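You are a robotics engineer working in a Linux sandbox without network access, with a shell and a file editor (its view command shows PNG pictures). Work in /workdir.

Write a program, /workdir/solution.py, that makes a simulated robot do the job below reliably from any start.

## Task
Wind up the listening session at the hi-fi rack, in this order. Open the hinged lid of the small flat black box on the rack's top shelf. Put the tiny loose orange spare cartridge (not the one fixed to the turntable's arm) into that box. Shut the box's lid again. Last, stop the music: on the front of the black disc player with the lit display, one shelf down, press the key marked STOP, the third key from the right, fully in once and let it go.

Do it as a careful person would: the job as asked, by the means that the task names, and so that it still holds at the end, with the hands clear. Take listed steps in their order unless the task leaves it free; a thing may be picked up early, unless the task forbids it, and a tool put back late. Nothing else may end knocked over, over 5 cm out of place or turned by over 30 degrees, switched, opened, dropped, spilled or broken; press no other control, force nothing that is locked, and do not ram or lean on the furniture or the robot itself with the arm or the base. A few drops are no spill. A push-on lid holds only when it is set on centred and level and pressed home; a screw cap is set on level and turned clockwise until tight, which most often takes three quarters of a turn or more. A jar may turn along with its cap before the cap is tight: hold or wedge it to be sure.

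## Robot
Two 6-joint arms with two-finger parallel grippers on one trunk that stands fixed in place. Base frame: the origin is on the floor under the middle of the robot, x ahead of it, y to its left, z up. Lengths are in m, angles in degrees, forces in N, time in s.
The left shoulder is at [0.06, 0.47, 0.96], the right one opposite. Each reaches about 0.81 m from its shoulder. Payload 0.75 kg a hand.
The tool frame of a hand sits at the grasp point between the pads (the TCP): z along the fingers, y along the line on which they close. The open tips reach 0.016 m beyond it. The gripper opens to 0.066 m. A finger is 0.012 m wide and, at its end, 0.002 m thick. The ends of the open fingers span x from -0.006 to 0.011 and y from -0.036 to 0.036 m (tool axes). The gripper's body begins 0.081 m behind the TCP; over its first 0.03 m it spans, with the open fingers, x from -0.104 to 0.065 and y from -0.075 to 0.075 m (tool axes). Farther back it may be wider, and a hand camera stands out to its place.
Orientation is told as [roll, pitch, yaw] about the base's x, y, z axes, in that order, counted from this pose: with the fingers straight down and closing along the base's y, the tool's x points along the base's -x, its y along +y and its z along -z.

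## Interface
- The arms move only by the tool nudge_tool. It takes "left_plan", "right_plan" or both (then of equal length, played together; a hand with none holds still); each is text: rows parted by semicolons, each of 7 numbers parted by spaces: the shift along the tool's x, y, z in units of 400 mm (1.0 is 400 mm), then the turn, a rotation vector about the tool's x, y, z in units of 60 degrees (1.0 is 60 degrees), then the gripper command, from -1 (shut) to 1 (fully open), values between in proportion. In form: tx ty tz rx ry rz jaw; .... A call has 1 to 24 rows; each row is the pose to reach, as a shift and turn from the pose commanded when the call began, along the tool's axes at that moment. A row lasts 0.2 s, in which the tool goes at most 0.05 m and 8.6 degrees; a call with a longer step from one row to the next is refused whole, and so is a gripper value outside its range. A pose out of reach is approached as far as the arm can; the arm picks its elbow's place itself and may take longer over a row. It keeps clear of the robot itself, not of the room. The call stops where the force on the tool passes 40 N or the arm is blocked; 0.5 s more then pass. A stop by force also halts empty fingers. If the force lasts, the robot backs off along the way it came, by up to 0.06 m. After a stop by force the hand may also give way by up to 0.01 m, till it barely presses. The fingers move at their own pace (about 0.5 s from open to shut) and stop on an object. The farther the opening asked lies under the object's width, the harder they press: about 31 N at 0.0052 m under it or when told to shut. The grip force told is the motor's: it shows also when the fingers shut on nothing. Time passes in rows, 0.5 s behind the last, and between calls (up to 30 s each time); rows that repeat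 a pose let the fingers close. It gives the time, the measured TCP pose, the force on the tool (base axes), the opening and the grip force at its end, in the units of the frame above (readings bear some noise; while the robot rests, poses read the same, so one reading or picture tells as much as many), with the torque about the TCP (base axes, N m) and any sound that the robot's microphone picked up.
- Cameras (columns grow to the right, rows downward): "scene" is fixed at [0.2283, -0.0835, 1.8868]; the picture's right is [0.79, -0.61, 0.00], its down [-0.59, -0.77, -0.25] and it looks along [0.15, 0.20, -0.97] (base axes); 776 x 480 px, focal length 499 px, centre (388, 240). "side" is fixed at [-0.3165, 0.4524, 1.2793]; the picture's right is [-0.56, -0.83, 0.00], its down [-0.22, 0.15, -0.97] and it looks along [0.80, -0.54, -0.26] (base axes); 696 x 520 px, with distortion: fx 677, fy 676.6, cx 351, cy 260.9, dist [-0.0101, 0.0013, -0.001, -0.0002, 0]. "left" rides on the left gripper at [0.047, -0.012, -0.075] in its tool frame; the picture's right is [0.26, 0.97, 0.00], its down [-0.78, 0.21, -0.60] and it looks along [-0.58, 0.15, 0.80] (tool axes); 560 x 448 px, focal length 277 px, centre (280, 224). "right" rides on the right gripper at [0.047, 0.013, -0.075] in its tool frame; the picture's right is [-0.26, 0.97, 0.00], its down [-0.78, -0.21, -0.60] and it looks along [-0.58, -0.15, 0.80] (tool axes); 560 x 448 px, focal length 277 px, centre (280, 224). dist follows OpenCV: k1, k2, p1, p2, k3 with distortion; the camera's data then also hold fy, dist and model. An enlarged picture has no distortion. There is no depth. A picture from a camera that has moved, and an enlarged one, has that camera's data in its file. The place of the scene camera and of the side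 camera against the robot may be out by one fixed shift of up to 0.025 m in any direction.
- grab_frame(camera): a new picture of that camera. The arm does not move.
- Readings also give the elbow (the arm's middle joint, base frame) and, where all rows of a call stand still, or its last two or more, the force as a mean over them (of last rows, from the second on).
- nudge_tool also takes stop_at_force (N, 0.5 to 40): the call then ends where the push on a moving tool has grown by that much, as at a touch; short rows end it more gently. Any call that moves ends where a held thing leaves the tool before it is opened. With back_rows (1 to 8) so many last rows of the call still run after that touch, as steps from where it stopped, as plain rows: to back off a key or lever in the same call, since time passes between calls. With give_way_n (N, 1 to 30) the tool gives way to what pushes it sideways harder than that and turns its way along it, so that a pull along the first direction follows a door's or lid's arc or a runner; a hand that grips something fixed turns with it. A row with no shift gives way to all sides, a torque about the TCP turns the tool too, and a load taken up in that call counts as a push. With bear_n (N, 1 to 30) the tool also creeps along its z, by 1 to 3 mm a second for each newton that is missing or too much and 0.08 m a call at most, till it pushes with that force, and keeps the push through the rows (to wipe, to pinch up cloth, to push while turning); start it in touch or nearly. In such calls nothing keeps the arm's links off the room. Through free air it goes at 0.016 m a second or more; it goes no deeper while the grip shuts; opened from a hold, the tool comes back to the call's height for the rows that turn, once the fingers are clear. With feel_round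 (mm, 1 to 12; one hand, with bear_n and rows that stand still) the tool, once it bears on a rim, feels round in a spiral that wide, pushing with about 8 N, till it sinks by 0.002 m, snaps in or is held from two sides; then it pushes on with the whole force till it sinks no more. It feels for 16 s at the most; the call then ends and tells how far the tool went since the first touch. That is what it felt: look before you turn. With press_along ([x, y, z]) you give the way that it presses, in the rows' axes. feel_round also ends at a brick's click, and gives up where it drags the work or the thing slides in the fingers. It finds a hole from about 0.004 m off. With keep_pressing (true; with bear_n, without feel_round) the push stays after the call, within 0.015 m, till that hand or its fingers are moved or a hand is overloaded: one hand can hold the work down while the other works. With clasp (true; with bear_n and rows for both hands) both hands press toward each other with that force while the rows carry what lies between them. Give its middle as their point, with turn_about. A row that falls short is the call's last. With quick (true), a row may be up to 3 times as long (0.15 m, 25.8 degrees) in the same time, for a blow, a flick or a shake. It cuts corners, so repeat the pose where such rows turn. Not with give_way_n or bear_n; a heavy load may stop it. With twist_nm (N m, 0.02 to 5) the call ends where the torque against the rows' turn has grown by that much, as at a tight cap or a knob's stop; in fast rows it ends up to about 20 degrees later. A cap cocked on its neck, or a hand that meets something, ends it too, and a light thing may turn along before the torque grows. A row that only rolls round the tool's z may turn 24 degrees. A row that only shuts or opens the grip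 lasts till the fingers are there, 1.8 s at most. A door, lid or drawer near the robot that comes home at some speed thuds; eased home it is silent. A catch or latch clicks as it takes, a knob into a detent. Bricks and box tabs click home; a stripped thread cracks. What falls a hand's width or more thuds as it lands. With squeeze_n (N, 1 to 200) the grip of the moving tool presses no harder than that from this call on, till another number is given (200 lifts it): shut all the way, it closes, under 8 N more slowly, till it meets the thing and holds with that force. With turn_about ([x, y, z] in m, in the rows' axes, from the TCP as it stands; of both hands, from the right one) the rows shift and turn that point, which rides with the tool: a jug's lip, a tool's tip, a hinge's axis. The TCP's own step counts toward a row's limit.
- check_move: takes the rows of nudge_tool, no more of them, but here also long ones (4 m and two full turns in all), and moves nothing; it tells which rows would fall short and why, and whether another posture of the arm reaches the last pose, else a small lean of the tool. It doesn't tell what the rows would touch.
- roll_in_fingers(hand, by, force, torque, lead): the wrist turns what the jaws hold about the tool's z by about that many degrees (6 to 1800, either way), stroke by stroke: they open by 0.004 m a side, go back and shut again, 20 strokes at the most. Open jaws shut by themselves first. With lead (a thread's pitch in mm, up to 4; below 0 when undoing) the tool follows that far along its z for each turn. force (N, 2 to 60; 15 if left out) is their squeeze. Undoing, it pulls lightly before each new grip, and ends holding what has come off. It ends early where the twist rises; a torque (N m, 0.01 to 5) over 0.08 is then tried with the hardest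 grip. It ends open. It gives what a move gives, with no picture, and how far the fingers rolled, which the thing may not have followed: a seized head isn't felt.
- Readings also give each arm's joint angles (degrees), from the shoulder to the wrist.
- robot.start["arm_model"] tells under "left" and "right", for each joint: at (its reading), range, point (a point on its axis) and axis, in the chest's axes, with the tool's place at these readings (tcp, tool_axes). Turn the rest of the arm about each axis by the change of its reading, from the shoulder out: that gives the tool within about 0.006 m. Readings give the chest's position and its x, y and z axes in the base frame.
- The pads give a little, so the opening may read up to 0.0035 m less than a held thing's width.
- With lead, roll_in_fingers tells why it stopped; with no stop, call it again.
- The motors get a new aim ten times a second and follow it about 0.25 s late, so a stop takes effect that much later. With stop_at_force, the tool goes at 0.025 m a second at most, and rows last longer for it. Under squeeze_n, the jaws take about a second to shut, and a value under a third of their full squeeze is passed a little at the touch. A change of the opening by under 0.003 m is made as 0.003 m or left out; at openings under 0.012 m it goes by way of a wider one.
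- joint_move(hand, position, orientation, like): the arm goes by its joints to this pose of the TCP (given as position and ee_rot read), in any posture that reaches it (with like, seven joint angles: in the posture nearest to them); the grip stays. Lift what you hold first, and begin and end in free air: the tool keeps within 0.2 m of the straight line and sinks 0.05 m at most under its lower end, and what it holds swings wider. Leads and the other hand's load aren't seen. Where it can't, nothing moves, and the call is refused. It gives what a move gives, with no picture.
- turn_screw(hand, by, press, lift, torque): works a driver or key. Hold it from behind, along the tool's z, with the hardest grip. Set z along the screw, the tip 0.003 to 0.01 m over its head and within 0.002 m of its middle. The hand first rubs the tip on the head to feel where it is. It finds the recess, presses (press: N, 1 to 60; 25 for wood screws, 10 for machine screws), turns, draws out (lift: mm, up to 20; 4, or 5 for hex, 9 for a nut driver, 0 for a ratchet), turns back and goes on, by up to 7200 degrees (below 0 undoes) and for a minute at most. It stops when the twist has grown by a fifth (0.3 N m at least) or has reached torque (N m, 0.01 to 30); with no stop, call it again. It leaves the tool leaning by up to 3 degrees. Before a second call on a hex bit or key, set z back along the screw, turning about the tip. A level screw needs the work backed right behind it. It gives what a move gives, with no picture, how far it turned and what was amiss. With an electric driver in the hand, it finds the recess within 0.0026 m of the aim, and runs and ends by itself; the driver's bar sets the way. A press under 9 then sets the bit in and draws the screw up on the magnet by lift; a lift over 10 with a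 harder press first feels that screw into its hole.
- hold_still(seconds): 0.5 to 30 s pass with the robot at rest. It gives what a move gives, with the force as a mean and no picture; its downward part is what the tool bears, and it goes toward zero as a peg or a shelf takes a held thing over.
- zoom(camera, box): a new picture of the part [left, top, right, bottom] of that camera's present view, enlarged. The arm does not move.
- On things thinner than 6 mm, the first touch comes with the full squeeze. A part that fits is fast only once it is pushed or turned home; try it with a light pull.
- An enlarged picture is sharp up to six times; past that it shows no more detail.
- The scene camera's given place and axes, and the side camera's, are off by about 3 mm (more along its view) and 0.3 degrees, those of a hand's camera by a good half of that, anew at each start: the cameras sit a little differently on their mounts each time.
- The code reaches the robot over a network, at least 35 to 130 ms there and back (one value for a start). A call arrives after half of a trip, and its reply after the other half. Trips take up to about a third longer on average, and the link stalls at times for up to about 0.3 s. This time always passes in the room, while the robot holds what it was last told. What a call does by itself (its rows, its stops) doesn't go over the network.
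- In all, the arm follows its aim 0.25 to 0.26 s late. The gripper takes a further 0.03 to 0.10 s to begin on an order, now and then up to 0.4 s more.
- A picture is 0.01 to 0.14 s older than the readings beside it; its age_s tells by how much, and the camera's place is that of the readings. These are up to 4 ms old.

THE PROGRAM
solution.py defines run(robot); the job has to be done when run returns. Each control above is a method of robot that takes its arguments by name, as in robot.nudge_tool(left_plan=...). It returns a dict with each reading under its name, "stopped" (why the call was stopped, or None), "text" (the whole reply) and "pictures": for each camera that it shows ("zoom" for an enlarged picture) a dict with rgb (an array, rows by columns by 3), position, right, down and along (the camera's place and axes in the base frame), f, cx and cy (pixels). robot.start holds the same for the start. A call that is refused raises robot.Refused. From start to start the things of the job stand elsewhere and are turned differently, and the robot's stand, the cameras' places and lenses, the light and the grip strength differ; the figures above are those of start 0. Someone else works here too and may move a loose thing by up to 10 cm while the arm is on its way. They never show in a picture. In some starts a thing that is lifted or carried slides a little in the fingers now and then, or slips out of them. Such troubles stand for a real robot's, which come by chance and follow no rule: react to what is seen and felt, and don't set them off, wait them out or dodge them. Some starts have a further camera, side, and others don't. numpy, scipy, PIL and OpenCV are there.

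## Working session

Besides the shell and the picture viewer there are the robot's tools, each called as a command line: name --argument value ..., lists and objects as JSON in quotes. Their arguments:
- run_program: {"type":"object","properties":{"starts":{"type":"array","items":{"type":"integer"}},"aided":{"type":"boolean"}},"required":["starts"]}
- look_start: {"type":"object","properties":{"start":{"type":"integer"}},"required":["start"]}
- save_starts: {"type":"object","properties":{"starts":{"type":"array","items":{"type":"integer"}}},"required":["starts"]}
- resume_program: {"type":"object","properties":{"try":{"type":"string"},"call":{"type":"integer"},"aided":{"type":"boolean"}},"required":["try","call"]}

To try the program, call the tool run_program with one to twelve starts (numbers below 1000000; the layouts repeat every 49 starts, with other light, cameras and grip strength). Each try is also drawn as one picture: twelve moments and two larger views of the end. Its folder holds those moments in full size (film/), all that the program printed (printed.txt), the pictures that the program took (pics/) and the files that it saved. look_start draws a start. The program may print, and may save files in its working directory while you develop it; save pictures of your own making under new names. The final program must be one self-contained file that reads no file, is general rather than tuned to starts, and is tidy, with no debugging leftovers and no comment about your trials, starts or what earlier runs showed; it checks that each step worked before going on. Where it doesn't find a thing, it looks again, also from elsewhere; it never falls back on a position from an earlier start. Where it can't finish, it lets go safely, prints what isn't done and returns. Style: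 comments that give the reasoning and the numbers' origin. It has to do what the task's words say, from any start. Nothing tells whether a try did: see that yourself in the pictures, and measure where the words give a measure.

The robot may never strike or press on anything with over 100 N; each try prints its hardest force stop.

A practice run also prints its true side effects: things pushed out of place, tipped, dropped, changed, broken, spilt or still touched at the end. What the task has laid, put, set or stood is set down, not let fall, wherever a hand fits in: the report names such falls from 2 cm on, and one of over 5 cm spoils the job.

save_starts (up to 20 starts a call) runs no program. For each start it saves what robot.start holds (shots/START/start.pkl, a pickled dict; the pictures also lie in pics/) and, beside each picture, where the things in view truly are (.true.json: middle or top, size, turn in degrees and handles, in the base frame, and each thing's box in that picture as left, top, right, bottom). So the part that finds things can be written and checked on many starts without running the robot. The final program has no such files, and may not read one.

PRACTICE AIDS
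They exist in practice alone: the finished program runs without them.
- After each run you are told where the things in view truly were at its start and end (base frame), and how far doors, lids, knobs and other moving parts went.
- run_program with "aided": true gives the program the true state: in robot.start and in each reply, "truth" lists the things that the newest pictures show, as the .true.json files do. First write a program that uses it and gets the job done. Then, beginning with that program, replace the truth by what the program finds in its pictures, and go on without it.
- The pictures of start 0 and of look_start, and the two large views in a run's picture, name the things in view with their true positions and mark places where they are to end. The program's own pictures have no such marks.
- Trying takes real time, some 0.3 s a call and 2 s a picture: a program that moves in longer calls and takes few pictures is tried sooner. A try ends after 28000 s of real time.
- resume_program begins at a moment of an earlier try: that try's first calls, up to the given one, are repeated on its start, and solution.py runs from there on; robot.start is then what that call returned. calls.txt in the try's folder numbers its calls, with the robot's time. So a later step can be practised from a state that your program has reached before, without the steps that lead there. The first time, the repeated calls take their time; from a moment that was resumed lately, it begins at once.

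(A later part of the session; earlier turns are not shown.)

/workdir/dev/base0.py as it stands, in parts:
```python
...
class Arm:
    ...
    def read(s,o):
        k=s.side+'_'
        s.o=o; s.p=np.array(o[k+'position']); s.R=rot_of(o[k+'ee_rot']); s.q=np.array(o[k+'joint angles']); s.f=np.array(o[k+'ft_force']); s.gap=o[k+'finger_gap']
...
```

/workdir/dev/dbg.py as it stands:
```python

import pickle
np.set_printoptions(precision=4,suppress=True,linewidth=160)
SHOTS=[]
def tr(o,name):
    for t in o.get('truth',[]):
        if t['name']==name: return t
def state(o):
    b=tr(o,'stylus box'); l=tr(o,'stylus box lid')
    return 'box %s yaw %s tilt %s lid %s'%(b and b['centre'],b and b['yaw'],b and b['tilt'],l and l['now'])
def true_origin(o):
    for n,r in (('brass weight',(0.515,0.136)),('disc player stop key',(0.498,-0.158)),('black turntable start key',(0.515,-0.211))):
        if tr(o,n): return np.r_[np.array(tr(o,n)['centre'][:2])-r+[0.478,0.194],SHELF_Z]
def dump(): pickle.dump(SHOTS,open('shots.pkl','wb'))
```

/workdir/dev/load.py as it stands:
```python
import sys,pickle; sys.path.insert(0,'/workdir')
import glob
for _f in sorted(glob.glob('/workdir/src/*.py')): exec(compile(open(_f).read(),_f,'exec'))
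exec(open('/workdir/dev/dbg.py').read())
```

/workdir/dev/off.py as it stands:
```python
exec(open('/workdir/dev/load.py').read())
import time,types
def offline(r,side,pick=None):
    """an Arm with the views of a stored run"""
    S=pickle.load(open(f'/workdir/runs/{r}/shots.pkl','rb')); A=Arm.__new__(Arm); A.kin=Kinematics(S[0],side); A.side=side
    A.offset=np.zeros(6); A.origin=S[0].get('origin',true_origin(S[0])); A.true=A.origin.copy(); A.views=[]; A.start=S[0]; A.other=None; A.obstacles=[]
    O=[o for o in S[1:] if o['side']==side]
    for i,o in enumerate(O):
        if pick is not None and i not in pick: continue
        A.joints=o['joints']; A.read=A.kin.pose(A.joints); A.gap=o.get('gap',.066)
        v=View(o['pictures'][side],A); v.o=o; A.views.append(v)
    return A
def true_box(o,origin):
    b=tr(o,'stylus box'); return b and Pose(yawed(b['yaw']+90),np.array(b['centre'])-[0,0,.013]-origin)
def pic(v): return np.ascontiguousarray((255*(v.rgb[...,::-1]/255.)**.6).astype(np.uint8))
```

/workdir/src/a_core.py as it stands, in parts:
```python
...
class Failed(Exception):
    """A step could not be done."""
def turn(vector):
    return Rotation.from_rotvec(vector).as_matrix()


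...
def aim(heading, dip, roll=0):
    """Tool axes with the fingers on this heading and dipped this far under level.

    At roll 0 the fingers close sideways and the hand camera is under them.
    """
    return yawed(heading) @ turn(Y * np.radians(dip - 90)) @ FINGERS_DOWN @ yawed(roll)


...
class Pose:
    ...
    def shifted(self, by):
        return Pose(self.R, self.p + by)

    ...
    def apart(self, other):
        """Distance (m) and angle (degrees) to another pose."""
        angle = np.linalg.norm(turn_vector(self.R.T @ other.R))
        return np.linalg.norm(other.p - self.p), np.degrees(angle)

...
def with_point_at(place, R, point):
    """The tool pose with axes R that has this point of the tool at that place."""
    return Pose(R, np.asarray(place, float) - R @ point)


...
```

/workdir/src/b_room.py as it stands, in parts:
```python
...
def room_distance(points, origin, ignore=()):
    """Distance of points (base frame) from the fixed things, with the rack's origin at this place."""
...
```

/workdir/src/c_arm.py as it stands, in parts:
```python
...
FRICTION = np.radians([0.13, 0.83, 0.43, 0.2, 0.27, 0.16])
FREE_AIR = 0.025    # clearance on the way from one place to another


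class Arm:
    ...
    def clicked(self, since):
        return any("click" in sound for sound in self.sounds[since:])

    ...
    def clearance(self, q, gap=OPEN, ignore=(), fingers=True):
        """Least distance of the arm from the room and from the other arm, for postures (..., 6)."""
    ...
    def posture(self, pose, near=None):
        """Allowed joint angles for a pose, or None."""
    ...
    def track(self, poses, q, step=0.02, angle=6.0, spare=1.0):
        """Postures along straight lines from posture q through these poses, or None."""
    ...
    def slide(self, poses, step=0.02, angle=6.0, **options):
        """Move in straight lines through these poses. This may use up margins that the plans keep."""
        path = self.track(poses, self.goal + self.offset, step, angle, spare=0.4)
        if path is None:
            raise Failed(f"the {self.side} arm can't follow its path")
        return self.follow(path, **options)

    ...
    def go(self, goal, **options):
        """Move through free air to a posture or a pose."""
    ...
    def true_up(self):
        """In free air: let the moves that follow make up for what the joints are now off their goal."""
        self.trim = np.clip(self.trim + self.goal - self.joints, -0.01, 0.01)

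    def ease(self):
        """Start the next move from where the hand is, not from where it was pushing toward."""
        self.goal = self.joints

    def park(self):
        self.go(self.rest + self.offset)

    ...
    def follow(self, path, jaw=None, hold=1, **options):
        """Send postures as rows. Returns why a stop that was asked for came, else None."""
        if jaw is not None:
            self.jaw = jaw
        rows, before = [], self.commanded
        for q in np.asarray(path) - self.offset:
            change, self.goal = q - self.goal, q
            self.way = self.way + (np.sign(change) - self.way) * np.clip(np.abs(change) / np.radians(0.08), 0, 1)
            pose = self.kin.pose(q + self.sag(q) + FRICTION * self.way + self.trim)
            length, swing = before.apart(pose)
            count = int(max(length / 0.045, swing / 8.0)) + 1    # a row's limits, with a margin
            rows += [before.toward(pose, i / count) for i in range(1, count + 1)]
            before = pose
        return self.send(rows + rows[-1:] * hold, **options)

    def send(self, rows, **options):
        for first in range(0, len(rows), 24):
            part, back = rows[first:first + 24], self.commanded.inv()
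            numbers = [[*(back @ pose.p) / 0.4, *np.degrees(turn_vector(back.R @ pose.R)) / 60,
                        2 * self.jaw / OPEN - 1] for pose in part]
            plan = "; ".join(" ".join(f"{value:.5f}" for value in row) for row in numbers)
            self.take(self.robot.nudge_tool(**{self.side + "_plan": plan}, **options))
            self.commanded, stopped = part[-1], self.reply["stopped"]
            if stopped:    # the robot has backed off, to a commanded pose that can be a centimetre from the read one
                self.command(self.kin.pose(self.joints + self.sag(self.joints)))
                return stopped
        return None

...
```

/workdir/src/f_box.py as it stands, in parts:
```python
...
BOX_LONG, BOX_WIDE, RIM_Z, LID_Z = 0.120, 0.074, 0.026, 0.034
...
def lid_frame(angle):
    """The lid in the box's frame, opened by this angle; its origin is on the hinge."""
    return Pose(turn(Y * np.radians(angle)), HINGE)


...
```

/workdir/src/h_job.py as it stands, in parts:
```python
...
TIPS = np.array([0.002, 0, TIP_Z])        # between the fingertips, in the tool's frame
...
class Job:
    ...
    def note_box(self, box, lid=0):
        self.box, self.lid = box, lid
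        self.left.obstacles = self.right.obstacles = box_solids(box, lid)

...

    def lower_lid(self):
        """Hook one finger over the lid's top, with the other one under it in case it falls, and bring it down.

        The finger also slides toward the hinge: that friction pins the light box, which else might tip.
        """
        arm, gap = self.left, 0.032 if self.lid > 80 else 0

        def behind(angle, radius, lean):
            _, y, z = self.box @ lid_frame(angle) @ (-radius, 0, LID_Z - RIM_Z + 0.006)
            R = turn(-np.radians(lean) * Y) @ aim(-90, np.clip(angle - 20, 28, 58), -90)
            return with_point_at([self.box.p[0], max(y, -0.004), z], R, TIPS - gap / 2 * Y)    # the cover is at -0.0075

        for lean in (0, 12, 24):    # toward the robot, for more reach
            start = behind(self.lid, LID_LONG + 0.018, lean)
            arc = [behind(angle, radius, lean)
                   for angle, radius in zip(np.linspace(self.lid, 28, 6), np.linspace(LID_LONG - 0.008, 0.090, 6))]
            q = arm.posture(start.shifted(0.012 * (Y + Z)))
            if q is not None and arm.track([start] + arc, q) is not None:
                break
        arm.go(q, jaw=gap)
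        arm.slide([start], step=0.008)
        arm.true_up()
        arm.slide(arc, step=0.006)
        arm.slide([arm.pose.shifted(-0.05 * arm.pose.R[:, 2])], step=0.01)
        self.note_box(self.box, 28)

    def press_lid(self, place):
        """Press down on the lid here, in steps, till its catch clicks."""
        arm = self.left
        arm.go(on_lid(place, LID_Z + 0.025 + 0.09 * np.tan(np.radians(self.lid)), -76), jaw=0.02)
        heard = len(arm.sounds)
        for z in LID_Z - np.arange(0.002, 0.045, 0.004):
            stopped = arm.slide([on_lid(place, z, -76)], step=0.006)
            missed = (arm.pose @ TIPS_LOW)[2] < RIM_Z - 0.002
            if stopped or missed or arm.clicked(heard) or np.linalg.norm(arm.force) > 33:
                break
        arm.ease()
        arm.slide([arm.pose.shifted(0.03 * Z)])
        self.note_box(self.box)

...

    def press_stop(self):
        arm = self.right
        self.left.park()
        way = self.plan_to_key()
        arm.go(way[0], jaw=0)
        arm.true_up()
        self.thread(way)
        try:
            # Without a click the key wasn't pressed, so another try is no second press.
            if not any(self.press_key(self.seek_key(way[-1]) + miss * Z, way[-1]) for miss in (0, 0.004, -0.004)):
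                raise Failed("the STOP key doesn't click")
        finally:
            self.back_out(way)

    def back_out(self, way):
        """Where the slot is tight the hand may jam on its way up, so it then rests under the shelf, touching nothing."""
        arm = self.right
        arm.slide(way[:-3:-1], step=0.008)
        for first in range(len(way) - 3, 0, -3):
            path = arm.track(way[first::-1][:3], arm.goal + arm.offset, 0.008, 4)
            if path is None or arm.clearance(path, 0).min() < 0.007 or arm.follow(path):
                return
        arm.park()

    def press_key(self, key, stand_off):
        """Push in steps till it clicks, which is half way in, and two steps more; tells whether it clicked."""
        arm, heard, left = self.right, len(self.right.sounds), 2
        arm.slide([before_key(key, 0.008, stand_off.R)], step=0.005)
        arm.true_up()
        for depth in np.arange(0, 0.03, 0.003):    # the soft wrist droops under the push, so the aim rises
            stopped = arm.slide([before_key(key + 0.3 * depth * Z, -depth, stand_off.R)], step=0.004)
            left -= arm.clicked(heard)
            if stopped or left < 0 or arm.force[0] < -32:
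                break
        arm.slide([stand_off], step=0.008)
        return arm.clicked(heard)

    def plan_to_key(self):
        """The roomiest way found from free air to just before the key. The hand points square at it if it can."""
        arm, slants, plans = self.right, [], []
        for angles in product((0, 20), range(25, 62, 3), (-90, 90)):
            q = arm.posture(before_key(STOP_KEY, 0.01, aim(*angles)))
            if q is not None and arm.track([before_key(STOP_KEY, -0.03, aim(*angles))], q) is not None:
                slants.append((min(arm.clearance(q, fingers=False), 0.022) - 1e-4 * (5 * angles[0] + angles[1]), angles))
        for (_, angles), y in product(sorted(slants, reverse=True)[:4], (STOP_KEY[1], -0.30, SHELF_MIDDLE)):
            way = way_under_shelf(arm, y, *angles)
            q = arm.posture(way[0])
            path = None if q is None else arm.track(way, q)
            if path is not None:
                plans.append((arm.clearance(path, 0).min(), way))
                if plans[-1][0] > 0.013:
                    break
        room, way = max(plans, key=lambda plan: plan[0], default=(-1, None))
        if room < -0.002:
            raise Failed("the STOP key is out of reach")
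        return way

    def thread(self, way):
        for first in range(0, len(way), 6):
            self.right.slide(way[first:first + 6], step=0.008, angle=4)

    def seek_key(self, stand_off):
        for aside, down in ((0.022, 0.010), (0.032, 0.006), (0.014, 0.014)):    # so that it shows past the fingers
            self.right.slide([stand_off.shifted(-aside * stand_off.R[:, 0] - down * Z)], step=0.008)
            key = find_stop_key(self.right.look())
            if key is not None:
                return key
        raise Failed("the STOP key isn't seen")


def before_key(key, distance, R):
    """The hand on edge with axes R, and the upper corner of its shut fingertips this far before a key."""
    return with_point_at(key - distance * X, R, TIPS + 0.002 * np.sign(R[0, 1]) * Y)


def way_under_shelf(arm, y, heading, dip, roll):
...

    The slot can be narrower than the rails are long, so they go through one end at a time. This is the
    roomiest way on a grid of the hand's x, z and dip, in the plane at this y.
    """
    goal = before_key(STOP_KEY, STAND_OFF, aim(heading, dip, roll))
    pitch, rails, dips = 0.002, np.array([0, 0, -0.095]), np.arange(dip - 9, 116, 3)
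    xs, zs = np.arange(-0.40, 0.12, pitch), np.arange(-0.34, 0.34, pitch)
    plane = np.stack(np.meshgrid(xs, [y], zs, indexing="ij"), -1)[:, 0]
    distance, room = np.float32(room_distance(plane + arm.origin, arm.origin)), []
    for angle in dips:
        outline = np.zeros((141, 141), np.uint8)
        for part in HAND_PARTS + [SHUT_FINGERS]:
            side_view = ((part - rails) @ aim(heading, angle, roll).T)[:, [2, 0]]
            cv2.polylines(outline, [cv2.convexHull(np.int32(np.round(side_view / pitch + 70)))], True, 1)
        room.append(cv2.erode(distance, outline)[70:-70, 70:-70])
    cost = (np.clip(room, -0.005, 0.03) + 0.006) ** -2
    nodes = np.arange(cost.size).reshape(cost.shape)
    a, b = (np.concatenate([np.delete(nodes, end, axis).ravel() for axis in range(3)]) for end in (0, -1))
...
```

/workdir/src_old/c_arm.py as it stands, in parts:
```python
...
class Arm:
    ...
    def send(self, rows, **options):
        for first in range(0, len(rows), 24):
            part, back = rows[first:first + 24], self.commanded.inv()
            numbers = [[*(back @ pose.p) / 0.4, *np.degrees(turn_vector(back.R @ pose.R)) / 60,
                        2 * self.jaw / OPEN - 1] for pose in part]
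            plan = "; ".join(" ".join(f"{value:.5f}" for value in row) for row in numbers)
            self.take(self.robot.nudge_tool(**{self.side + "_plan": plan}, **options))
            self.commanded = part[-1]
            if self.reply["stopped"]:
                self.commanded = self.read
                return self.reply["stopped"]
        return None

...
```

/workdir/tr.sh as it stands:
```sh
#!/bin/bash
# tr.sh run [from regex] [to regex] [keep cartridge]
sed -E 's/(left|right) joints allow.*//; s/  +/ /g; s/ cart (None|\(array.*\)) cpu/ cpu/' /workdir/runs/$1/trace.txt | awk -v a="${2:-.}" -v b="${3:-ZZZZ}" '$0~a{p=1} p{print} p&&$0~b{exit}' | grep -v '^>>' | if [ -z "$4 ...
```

View /workdir/pics/m.png

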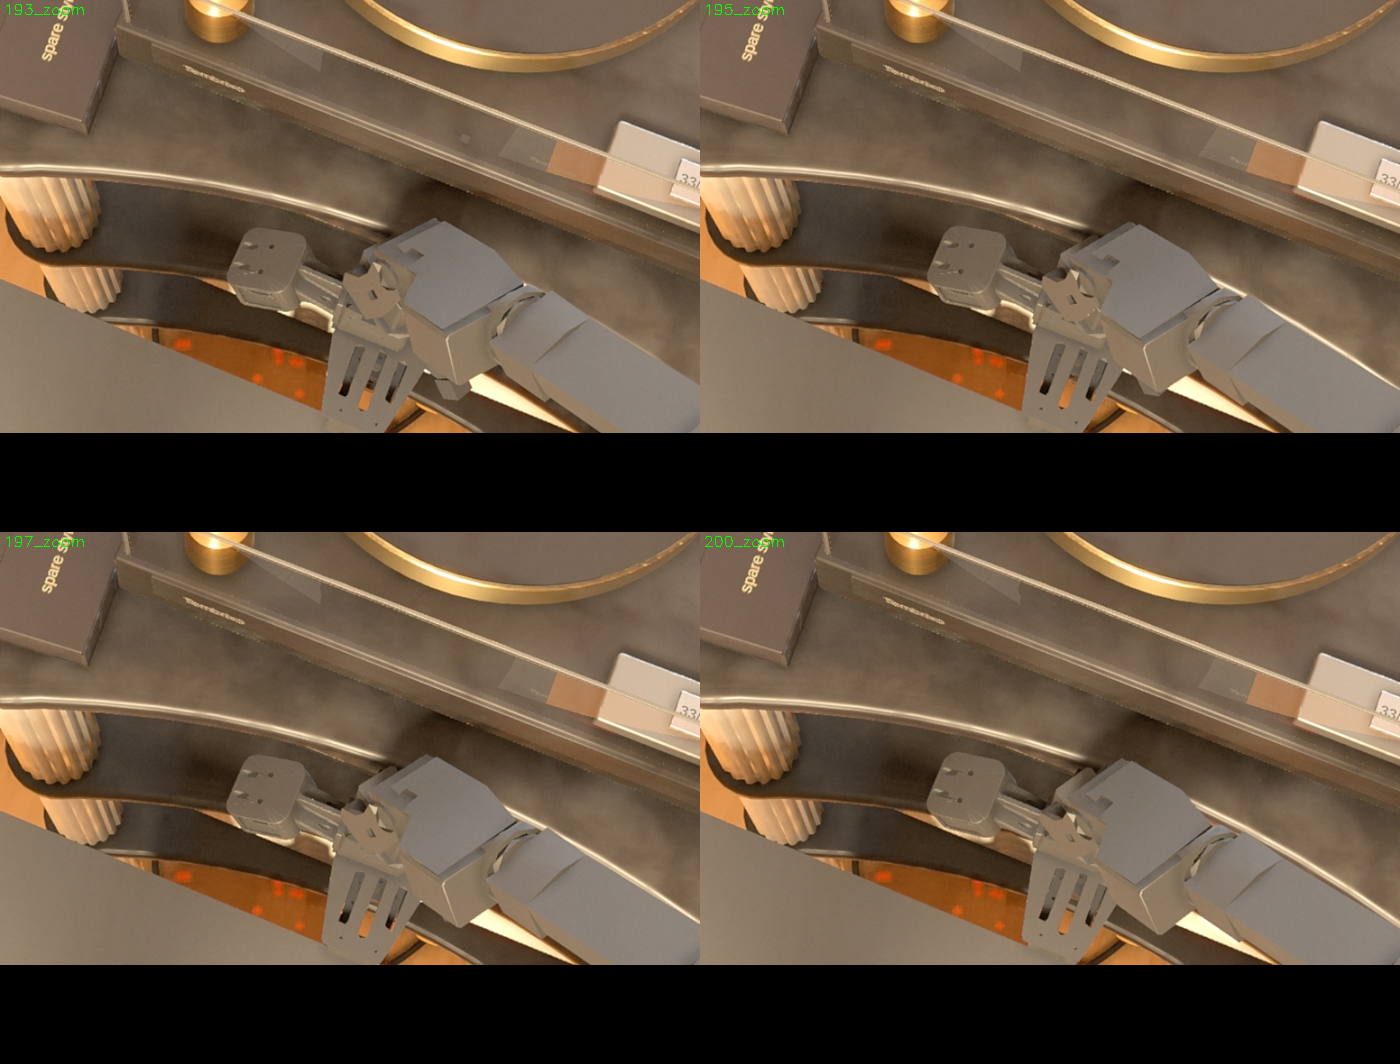

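```bash
cd /workdir && for s in 5 21 7 18; do echo == $s; ./tr.sh 034_start$s '>> lower_lid' '>> hover' | sed -E 's/stops so far.*at [0-9]+ N//; s/stopped in row ([0-9]+) \(left hand\): the force on the tool passed its l[a-z]*/r\1/' | grep -v "^press_lid.* n2 "| head -24; done
```

```text
== 5
lower_lid:1084 l n17 t204 tip 58 22 169 h-90 d58 g31 f -13 3 -7 | box 61 67 13 y-90 t0 lid 90.0 
lower_lid:1085 l n4 t205 tip 58 11 157 h-90 d58 g31 f 1 1 7 | box 61 67 13 y-90 t0 lid 90.0 
lower_lid:1087 l n28 t212 tip 61 77 115 h-87 d27 g36 f -1 0 0 | box 65 66 13 y-90 t0 lid 57.3 STOP r23 stops so far: 1, the hardest at
lower_lid:1088 l n6 t214 tip 59 121 135 h-87 d28 g31 f 1 -2 -9 | box 65 65 13 y-90 t0 lid 55.3 
<< lower_lid box [58. 69. -0.] -90 lid 28 cpu 0.2
press_lid:1094 l n17 t218 tip 60 91 108 h-76 d65 g19 f 2 0 7 | box 65 65 13 y-90 t0 lid 55.3 
press_lid:1097 l n14 t221 tip 59 90 34 h-76 d65 g19 f 2 0 6 | box 65 65 13 y-90 t0 lid 55.3 
press_lid:1102 l n3 t224 tip 57 90 53 h-76 d65 g19 f 0 0 -11 | box 65 65 13 y-90 t0 lid 55.3 
<< press_lid box [58. 69. -0.] -90 lid 0 cpu 0.2
tour:878 l n27 t231 tip -43 80 159 h-20 d62 g66 f 10 -7 4 | box 65 65 13 y-90 t0 lid 55.3 
<< look_into_box box [63. 67. -0.] -90 lid 52.0 cpu 3.8
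lower_lid:1084 l n25 t241 tip 62 95 156 h-90 d32 g0 f -9 -2 -1 | box 65 65 13 y-90 t0 lid 55.3 
lower_lid:1085 l n4 t242 tip 62 84 144 h-89 d32 g0 f 1 2 6 | box 65 65 13 y-90 t0 lid 55.3 
lower_lid:1087 l n16 t246 tip 66 84 120 h-87 d26 g0 f 1 0 0 | box 69 65 13 y-90 t0 lid 44.9 STOP r13 stops so far: 2, the hardest at 4
lower_lid:1088 l n7 t248 tip 64 129 141 h-87 d26 g0 f 1 -1 -9 | box 69 65 13 y-90 t0 lid 44.7 
<< lower_lid box [63. 67. -0.] -90 lid 28 cpu 0.3
press_lid:1094 l n19 t252 tip 64 91 110 h-75 d65 g20 f 1 2 9 | box 69 64 13 y-90 t0 lid 38.4 
press_lid:1097 l n14 t256 tip 65 89 39 h-74 d64 g19 f 0 2 15 | box 72 61 13 y-90 t0 lid 1.8 
press_lid:1102 l n3 t258 tip 64 90 64 h-74 d64 g20 f 1 1 -10 | box 72 61 13 y-90 t0 lid -0.0 
<< press_lid box [63. 67. -0.] -90 lid 0 cpu 0.2
tour:878 l n27 t265 tip -38 81 158 h-20 d62 g66 f 11 -6 4 | box 72 61 13 y-90 t0 lid -0.0 
<< look_into_box box [69. 65. 0.] -90 lid 0 cpu 2.2
== 21
lower_lid:1084 l n21 t218 tip 60 25 167 h-90 d58 g31 f -1 1 1 | box 62 67 13 y-90 t0 lid 89.9 
lower_lid:1085 l n4 t220 tip 61 11 155 h-90 d58 g31 f -2 3 4 | box 62 67 13 y-90 t0 lid 89.9 
lower_lid:1087 l n28 t226 tip 66 83 113 h-87 d24 g35 f 3 1 1 | box 65 65 14 y-90 t2 lid 52.7 STOP r24 stops so far: 1, the hardest at 
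lower_lid:1088 l n7 t228 tip 63 128 135 h-87 d25 g32 f 1 0 -8 | box 66 65 13 y-90 t0 lid 51.1 
<< lower_lid box [61. 69. -0.] -90 lid 28 cpu 0.3
press_lid:1094 l n23 t234 tip 63 89 109 h-75 d65 g20 f -12 5 -3 | box 66 65 13 y-90 t0 lid 51.6 
press_lid:1097 l n14 t237 tip 60 89 34 h-76 d65 g20 f 1 0 6 | box 66 65 13 y-90 t0 lid 52.1 
press_lid:1102 l n3 t240 tip 60 90 54 h-77 d65 g20 f 1 -1 -8 | box 66 65 13 y-90 t0 lid 52.1 
<< press_lid box [61. 69. -0.] -90 lid 0 cpu 0.2
tour:878 l n28 t247 tip -40 81 158 h-19 d62 g65 f 9 -9 2 | box 66 65 13 y-90 t0 lid 52.1 
<< look_into_box box [65. 66. -0.] -90 lid 50.0 cpu 3.4
lower_lid:1084 l n31 t258 tip 64 98 153 h-90 d30 g0 f 0 -1 4 | box 66 65 13 y-90 t0 lid 52.1 
lower_lid:1085 l n4 t259 tip 64 87 142 h-89 d30 g0 f 0 1 6 | box 66 65 13 y-90 t0 lid 52.1 
lower_lid:1087 l n16 t263 tip 65 79 80 h-90 d27 g0 f 1 0 6 | box 67 65 13 y-89 t0 lid 23.7 
lower_lid:1088 l n6 t265 tip 65 123 103 h-90 d28 g0 f 0 0 -9 | box 67 65 13 y-89 t0 lid 23.4 
<< lower_lid box [65. 66. -0.] -90 lid 28 cpu 0.2
press_lid:1094 l n26 t271 tip 70 89 106 h-76 d65 g20 f -1 0 3 | box 67 65 13 y-89 t0 lid 23.4 
press_lid:1097 l n14 t275 tip 67 88 40 h-75 d64 g20 f 4 0 15 | box 69 63 13 y-89 t0 lid 1.9 
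press_lid:1102 l n3 t278 tip 67 87 64 h-74 d64 g20 f 1 0 -9 | box 69 63 13 y-89 t0 lid -0.0 
<< press_lid box [65. 66. -0.] -90 lid 0 cpu 0.2
tour:878 l n28 t285 tip -36 80 157 h-19 d62 g65 f 7 -9 1 | box 69 63 13 y-89 t0 lid -0.0 
<< look_into_box box [68. 64. 0.] -89 lid 0 cpu 2.1
== 7
lower_lid:1084 l n20 t184 tip 47 23 169 h-90 d58 g31 f -14 9 -6 | box 52 67 13 y-90 t0 lid 90.0 
lower_lid:1085 l n4 t186 tip 50 11 158 h-89 d58 g31 f 2 -1 7 | box 52 67 13 y-90 t0 lid 90.0 
lower_lid:1087 l n28 t194 tip 61 98 101 h-87 d24 g35 f 2 0 0 | box 58 65 13 y-90 t0 lid 41.3 STOP r4 a stops so far: 1, the hardest at
lower_lid:1088 l n7 t196 tip 60 143 120 h-87 d24 g32 f 8 -2 -6 | box 58 65 13 y-90 t0 lid 41.3 
<< lower_lid box [51. 67. -0.] -91 lid 28 cpu 0.3
press_lid:1094 l n23 t201 tip 53 94 110 h-74 d65 g19 f 5 2 8 | box 58 64 13 y-89 t0 lid 38.2 
press_lid:1097 l n14 t204 tip 53 89 40 h-74 d64 g19 f 2 0 12 | box 60 61 13 y-90 t0 lid 2.1 
press_lid:1102 l n3 t208 tip 53 89 65 h-74 d64 g19 f 0 0 -9 | box 60 61 13 y-90 t0 lid -0.0 
<< press_lid box [51. 67. -0.] -91 lid 0 cpu 0.2
tour:878 l n26 t214 tip -51 81 157 h-19 d62 g66 f 9 -11 2 | box 60 61 13 y-90 t0 lid -0.0 
<< look_into_box box [59. 63. 0.] -90 lid 0 cpu 2.9
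== 18
lower_lid:1084 l n21 t205 tip 56 24 168 h-90 d58 g31 f 0 0 3 | box 57 67 13 y-90 t0 lid 89.9 
lower_lid:1085 l n4 t207 tip 57 11 157 h-89 d58 g31 f 2 0 6 | box 57 67 13 y-90 t0 lid 89.9 
lower_lid:1087 l n28 t214 tip 56 90 65 h-89 d27 g31 f 1 -2 4 | box 58 66 13 y-90 t0 lid 30.0 
lower_lid:1088 l n6 t215 tip 56 135 87 h-89 d27 g31 f 0 -1 -9 | box 58 66 13 y-90 t0 lid 28.7 
<< lower_lid box [56. 70. -0.] -89 lid 28 cpu 0.3
press_lid:1094 l n27 t222 tip 56 90 109 h-76 d65 g19 f -5 3 -2 | box 58 66 13 y-90 t0 lid 28.7 
press_lid:1097 l n14 t225 tip 58 89 39 h-75 d64 g19 f 0 0 14 | box 59 64 13 y-90 t0 lid 1.8 
press_lid:1102 l n3 t228 tip 59 88 66 h-74 d64 g19 f 0 0 -8 | box 61 63 13 y-90 t0 lid -0.0 
<< press_lid box [56. 70. -0.] -89 lid 0 cpu 0.2
tour:878 l n28 t235 tip -44 81 158 h-19 d62 g66 f 6 -9 2 | box 61 63 13 y-90 t0 lid -0.0 
<< look_into_box box [60. 66. 0.] -89 lid 0 cpu 2.2
```

```bash
cd /workdir && python3 - <<'E'
p='src/h_job.py'; s=open(p).read()
old=s[s.index("    def lower_lid(self):"):s.index("    def press_lid(self, place):")]
s=s.replace(old,'''    def lower_lid(self):
        """Hook the fingers behind the lid's top and bring it down.

        Between an upright lid and the cover there is barely room for one fingertip, which may land on the
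        lid's edge instead. That drags it too, but would jam further down. So the hook is then set anew.
        """
        if self.lid > 80:
            self.sweep_lid([(self.lid, 0.140), (self.lid, 0.114), (72, 0.113), (72, 0.140)], 0.032)
            self.note_box(self.box, 73)
        hook = self.lid + 10
        arc = zip(np.linspace(hook, 30, 6), np.linspace(0.108, 0.098, 6))    # inward: that pins the light box
        self.sweep_lid([(hook, 0.140), *arc], 0)
        self.left.ease()
        self.left.slide([self.left.pose.shifted(0.015 * Z - 0.05 * self.left.pose.R[:, 2])], step=0.01)
        self.note_box(self.box, 28)

    def sweep_lid(self, places, gap):
        """Take the upper fingertip through places 6 mm behind the lid, given by its angle and the radius."""
        arm = self.left

        def behind(angle, radius, lean):
            _, y, z = self.box @ lid_frame(angle) @ (-radius, 0, LID_Z - RIM_Z + 0.006)
            R = turn(-np.radians(lean) * Y) @ aim(-90, np.clip(angle - 20, 28, 58), -90)
            return with_point_at([self.box.p[0], max(y, -0.004), z], R, TIPS - gap / 2 * Y)    # the cover is at -0.0075

        for lean in (0, 12, 24):    # toward the robot, for more reach
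            poses = [behind(*place, lean) for place in places]
            q = arm.posture(poses[0].shifted(0.012 * (Y + Z)))
            if q is not None and arm.track(poses, q) is not None:
                break
        arm.go(q, jaw=gap)
        arm.slide(poses[:1], step=0.008)
        arm.true_up()
        arm.slide(poses[1:], step=0.006)

''')
old=s[s.index("    def press_stop(self):"):s.index("    def plan_to_key(self):")]
s=s.replace(old,'''    def press_stop(self):
        arm = self.right
        self.left.park()
        way = self.plan_to_key()
        arm.go(way[0], jaw=0)
        arm.true_up()
        try:
            self.thread(way)
            # Without a click the key wasn't pressed, so another try is no second press.
            if not any(self.press_key(self.seek_key(way[-1]) + miss * Z, way[-1]) for miss in (0, 0.004, -0.004)):
                raise Failed("the STOP key doesn't click")
        finally:
            self.back_out(way)

    def thread(self, way):
        """Follow the way in. In a narrow slot, shift it away from whichever side stops the hand."""
        arm, shift, stops, first = self.right, 0.0, 0, 0
        while first < len(way) - 1:
            stopped = arm.slide([pose.shifted(shift * X) for pose in way[first:-1][:3]], step=0.008, angle=4)
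            if not stopped:
                first += 3
                continue
            stops += 1
            if stops > 5:
                raise Failed("the hand doesn't get under the shelf")
            shift += 0.0025 if stopped == FELL_SHORT else -0.0025    # of its own table; else it met the shelf
            first = max(nearest(way, arm.pose) - 1, 0)
        arm.slide(way[-1:], step=0.008)

    def back_out(self, way):
        """Where the slot is tight the hand may jam on its way up, so it then rests under the shelf, touching nothing."""
        arm, last = self.right, nearest(way, self.right.pose)
        inside = last > np.argmin(self.room_along(way))
        for pose in way[last::-1]:
            ...

    def press_key(self, key, stand_off):
        """Push the key home in one move, as it might click twice if the hand wavered; tells whether it clicked."""
        arm, heard = self.right, len(self.right.sounds)
        arm.slide([before_key(key, 0.017, stand_off.R)], step=0.006)
        for distance in (0.011, 0.007):    # the joints now lag as they will in the push
            arm.slide([before_key(key, distance, stand_off.R)], step=0.004)
            arm.true_up()
        for depth in (0.013, 0.021, 0.029):    # the arm gives about 1 N a millimetre, and droops, so the aim rises
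            stopped = arm.slide([before_key(key + 0.25 * depth * Z, -depth, stand_off.R)], step=0.004)
            if stopped or arm.clicked(heard) or arm.force[0] < -30:
                break
        self.leave_key(key)
        arm.slide([stand_off], step=0.008)
        return arm.clicked(heard)

    def leave_key(self, key):
        """Draw back along the fingers: a steep fingertip that is dragged down the key's face sticks in it."""
        arm = self.right
        for pull in (0.008, 0.014, 0.020):
            arm.ease()
            arm.slide([arm.pose.shifted(-pull * arm.pose.R[:, 2] - 0.004 * X)], step=0.004)
            if (arm.pose @ TIPS)[0] < key[0] - 0.005:
                return

''')
old=s[s.index("    def thread(self, way):\n        for first"):s.index("    def seek_key(self")]
s=s.replace(old,'')
old=s[s.index("    def back_out(self, way):"):s.index("    def press_key(self")]
s=s.replace(old,'''    def back_out(self, way):
        """Where the slot is tight the hand may jam on its way up, so it then rests under the shelf, touching nothing."""
        arm = self.right
        back = way[nearest(way, arm.pose)::-1]
        path = arm.track(back, arm.goal + arm.offset, 0.008, 4, spare=0.4)
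        room = arm.clearance(path, 0)
        roomy = np.argmax(room > 0.009)
        tight = np.flatnonzero(room[roomy:] < 0.008)
        if len(tight):
            arm.follow(path[:roomy + tight[0]])
        elif not arm.follow(path):
            arm.park()

''')
s=s.replace('''            if path is not None:
                plans.append((arm.clearance(path, 0).min(), way))
                if plans[-1][0] > 0.013:
                    break
        room, way = max(plans, key=lambda plan: plan[0], default=(-1, None))
        if room < -0.002:
''','''            if path is not None:
                plans.append((np.sort(arm.clearance(path, 0))[:8].mean(), way))
                if plans[-1][0] > 0.014:
                    break
        room, way = max(plans, key=lambda plan: plan[0], default=(-1, None))
        if room < -0.003:
''')
s=s.replace('''def before_key(key''','''def nearest(poses, pose):
    return int(np.argmin([other.apart(pose)[0] for other in poses]))


def before_key(key''')
s=s.replace('''    distance, room = np.float32(room_distance(plane + arm.origin, arm.origin)), []
''','''    # The motor met the shelf 4 mm sooner than its outline says, and the rails' ends are bevelled.
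    distance, room = np.float32(room_distance(plane + arm.origin, arm.origin)), []
''') if False else s
open(p,'w').write(s)
p='src/c_arm.py'; s=open(p).read()
s=s.replace('''            self.commanded, stopped = part[-1], self.reply["stopped"]
            if stopped:    # the robot has backed off, to a commanded pose that can be a centimetre from the read one
''','''            self.commanded = part[-1]
            stopped = self.reply["stopped"] or (FELL_SHORT if FELL_SHORT in self.reply["text"] else None)
            if stopped:    # the commanded pose is now unknown; it can be a centimetre from the read one
''')
s=s.replace('''FREE_AIR = 0.025    # clearance on the way from one place to another
''','''FREE_AIR = 0.025    # clearance on the way from one place to another
FELL_SHORT = "out of reach"    # in the reply, if the robot left out rows to keep clear of itself
''')
s=s.replace('''"""Send postures as rows. Returns why a stop that was asked for came, else None."""''','''"""Send postures as rows. Returns why the robot stopped, if it did."""''')
open(p,'w').write(s)
E
cat > /tmp/c.py <<'E'
exec(open('/workdir/dev/off.py').read())
A=offline('019_start3','right',pick=[]); A.joints=np.radians([-3.5,-30,91,0,110,0]); J=Job.__new__(Job); J.right=A
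ALL=["shelf","pillars","turntable's feet","plinth","cover","player","fir cones on it","left speaker","right speaker","robot's table"]
for dx,dy in eval(sys.argv[1]):
    A.origin=np.array([.478+dx,.194+dy,.886]); way=J.plan_to_key(); path=A.track(way,A.posture(way[0]),0.008,4,.4)
    print(dx,dy,'y',way[0].p[1].round(2),'dip',np.degrees(np.arcsin(-way[-1].R[2,2])).round())
    for n in('shelf',"robot's table"): print('  ',n[:5],*np.int32(np.round(A.clearance(path,0,[m for m in ALL if m!=n])*1000))[-62:])
E
python3 /tmp/c.py "[(-.15,-.05),(-.154,.05),(-.146,-.05)]"
```

```text
-0.15 -0.05 y -0.24 dip 55.0
   shelf 47 45 41 37 33 29 25 22 18 15 11 9 9 9 8 7 7 6 4 2 8 11 11 11 9 8 7 6 5 3 2 2 2 3 4 5 6 7 9 11 15 18 18 18 17 16 13 13 13 13 13 13 13 13 13 13 13 13 13 13 13 13
   robot 39 37 34 31 29 27 24 22 19 18 16 14 13 12 11 10 8 7 5 5 7 10 12 12 10 9 8 6 4 1 1 2 3 4 5 5 6 7 8 10 12 13 13 14 14 13 7 7 7 7 7 7 7 7 7 7 7 7 7 7 7 7
-0.154 0.05 y -0.24 dip 55.0
   shelf 45 44 40 36 32 29 25 21 17 14 10 8 7 7 6 5 5 4 3 1 0 2 7 9 11 9 9 8 6 5 3 1 0 0 0 1 2 3 4 5 7 9 12 15 17 16 13 13 13 13 13 13 13 13 13 13 13 13 13 13 13 13
   robot 37 35 33 30 27 25 23 20 18 16 15 12 11 11 9 8 7 5 4 3 3 3 5 9 11 12 10 7 6 6 4 1 -1 1 2 3 3 3 4 5 6 9 10 11 12 12 5 5 5 5 5 5 5 5 5 5 5 5 5 5 5 5
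-0.146 -0.05 y -0.24 dip 55.0
   shelf 49 45 41 37 34 30 26 23 16 13 11 10 10 9 9 8 5 4 3 9 12 11 12 10 9 8 7 6 5 5 4 4 4 5 6 7 7 9 11 14 17 19 19 19 17 16 13 13 13 13 13 13 13 13 13 13 13 13 13 13 13 13
   robot 40 38 36 33 31 29 26 23 19 17 16 14 13 11 10 8 7 7 6 8 12 13 12 11 10 10 7 4 1 2 3 5 6 7 7 7 8 9 10 11 13 15 15 16 17 14 10 10 10 10 10 10 10 10 10 10 10 10 10 10 10 10
```

```bash
cd /workdir && ls && wc -l src/*.py && cat mk.sh fk.sh sm.sh tr.sh
```

```text
dev
fk.sh
lib_dev.py
mk.sh
pics
runs
shots
sm.sh
solution.py
src
src_old
start0
tr.sh
  125 src/a_core.py
   69 src/b_room.py
  227 src/c_arm.py
   56 src/d_view.py
   79 src/e_survey.py
  165 src/f_box.py
   74 src/g_things.py
  659 src/h_job.py
 1454 total
#!/bin/bash
cd /workdir; cat src/*.py dev/dbg.py dev/trace.py "$@" > solution.py
#!/bin/bash
# fk.sh starts... : kinematic dry run, two at a time
cd /workdir; export OMP_NUM_THREADS=1 OPENBLAS_NUM_THREADS=1
printf '%s\n' "$@" | xargs -P2 -I{} sh -c 'timeout 200 python3 dev/fake.py {} 2>&1 || echo {} timeout' | cut -c1-230
#!/bin/bash
# sm.sh NNN : one-line summaries of the steps of a batch
for d in /workdir/runs/$1_*; do echo "== $(basename $d) $(grep -o 'CAL left.*\]' $d/trace.txt | grep -o '\[[^[]*$') $(tail -1 $d/printed.txt | cut -c1-100)"
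python3 - $d <<'PY'
import sys,re
L=open(sys.argv[1]+'/trace.txt').read().split('\n'); out=[]; last=''
for i,l in enumerate(L):
    m=re.search(r'box (-?\d+) (-?\d+) \d+ y(-?\d+) t(\d+) lid (-?[\d.]+)',l)
    if m: last=m
    if 'STOP stopped' in l or 'leant' in l: out.append('!'+l.split(':')[0][:8]+('(lean %s)'%re.search(r'up to (\d+)',l).group(1) if 'leant' in l and re.search(r'up to (\d+)',l) else ''))
    if l.startswith('<<'):
        w=l.split(); n=w[1]
        if n=='hover_over_box': out.append('h(%s,%s,%s)'%last.group(1,2,3) if last else 'h')
        elif n=='crack_lid': out.append('crack %d/%s'%(float(w[2])*1000,last.group(5)))
        elif n in('get_under_lid','pick','press_key'): out.append(n[:9]+('+' if w[2]=='True' else '-'))
        elif n in('raise_lid','lower_lid','press_lid'): out.append('%s(%s,%s,%d)'%(n[:5],last.group(1),last.group(2),float(last.group(5))))
        elif n in('seek_cartridge','plan_relay','seek_box','carry'): out.append(n)
print(*out)
PY
done
#!/bin/bash
# tr.sh run [from regex] [to regex] [keep cartridge]
sed -E 's/(left|right) joints allow.*//; s/  +/ /g; s/ cart (None|\(array.*\)) cpu/ cpu/' /workdir/runs/$1/trace.txt | awk -v a="${2:-.}" -v b="${3:-ZZZZ}" '$0~a{p=1} p{print} p&&$0~b{exit}' | grep -v '^>>' | if [ -z "$4" ]; then sed -E 's/ \| c [-0-9 ]*y[-0-9]* t[0-9]+//'; else cat; fi | sed -E 's/^([a-z_]{1,9})[a-z_]*:/\1:/' | cut -c1-200
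```

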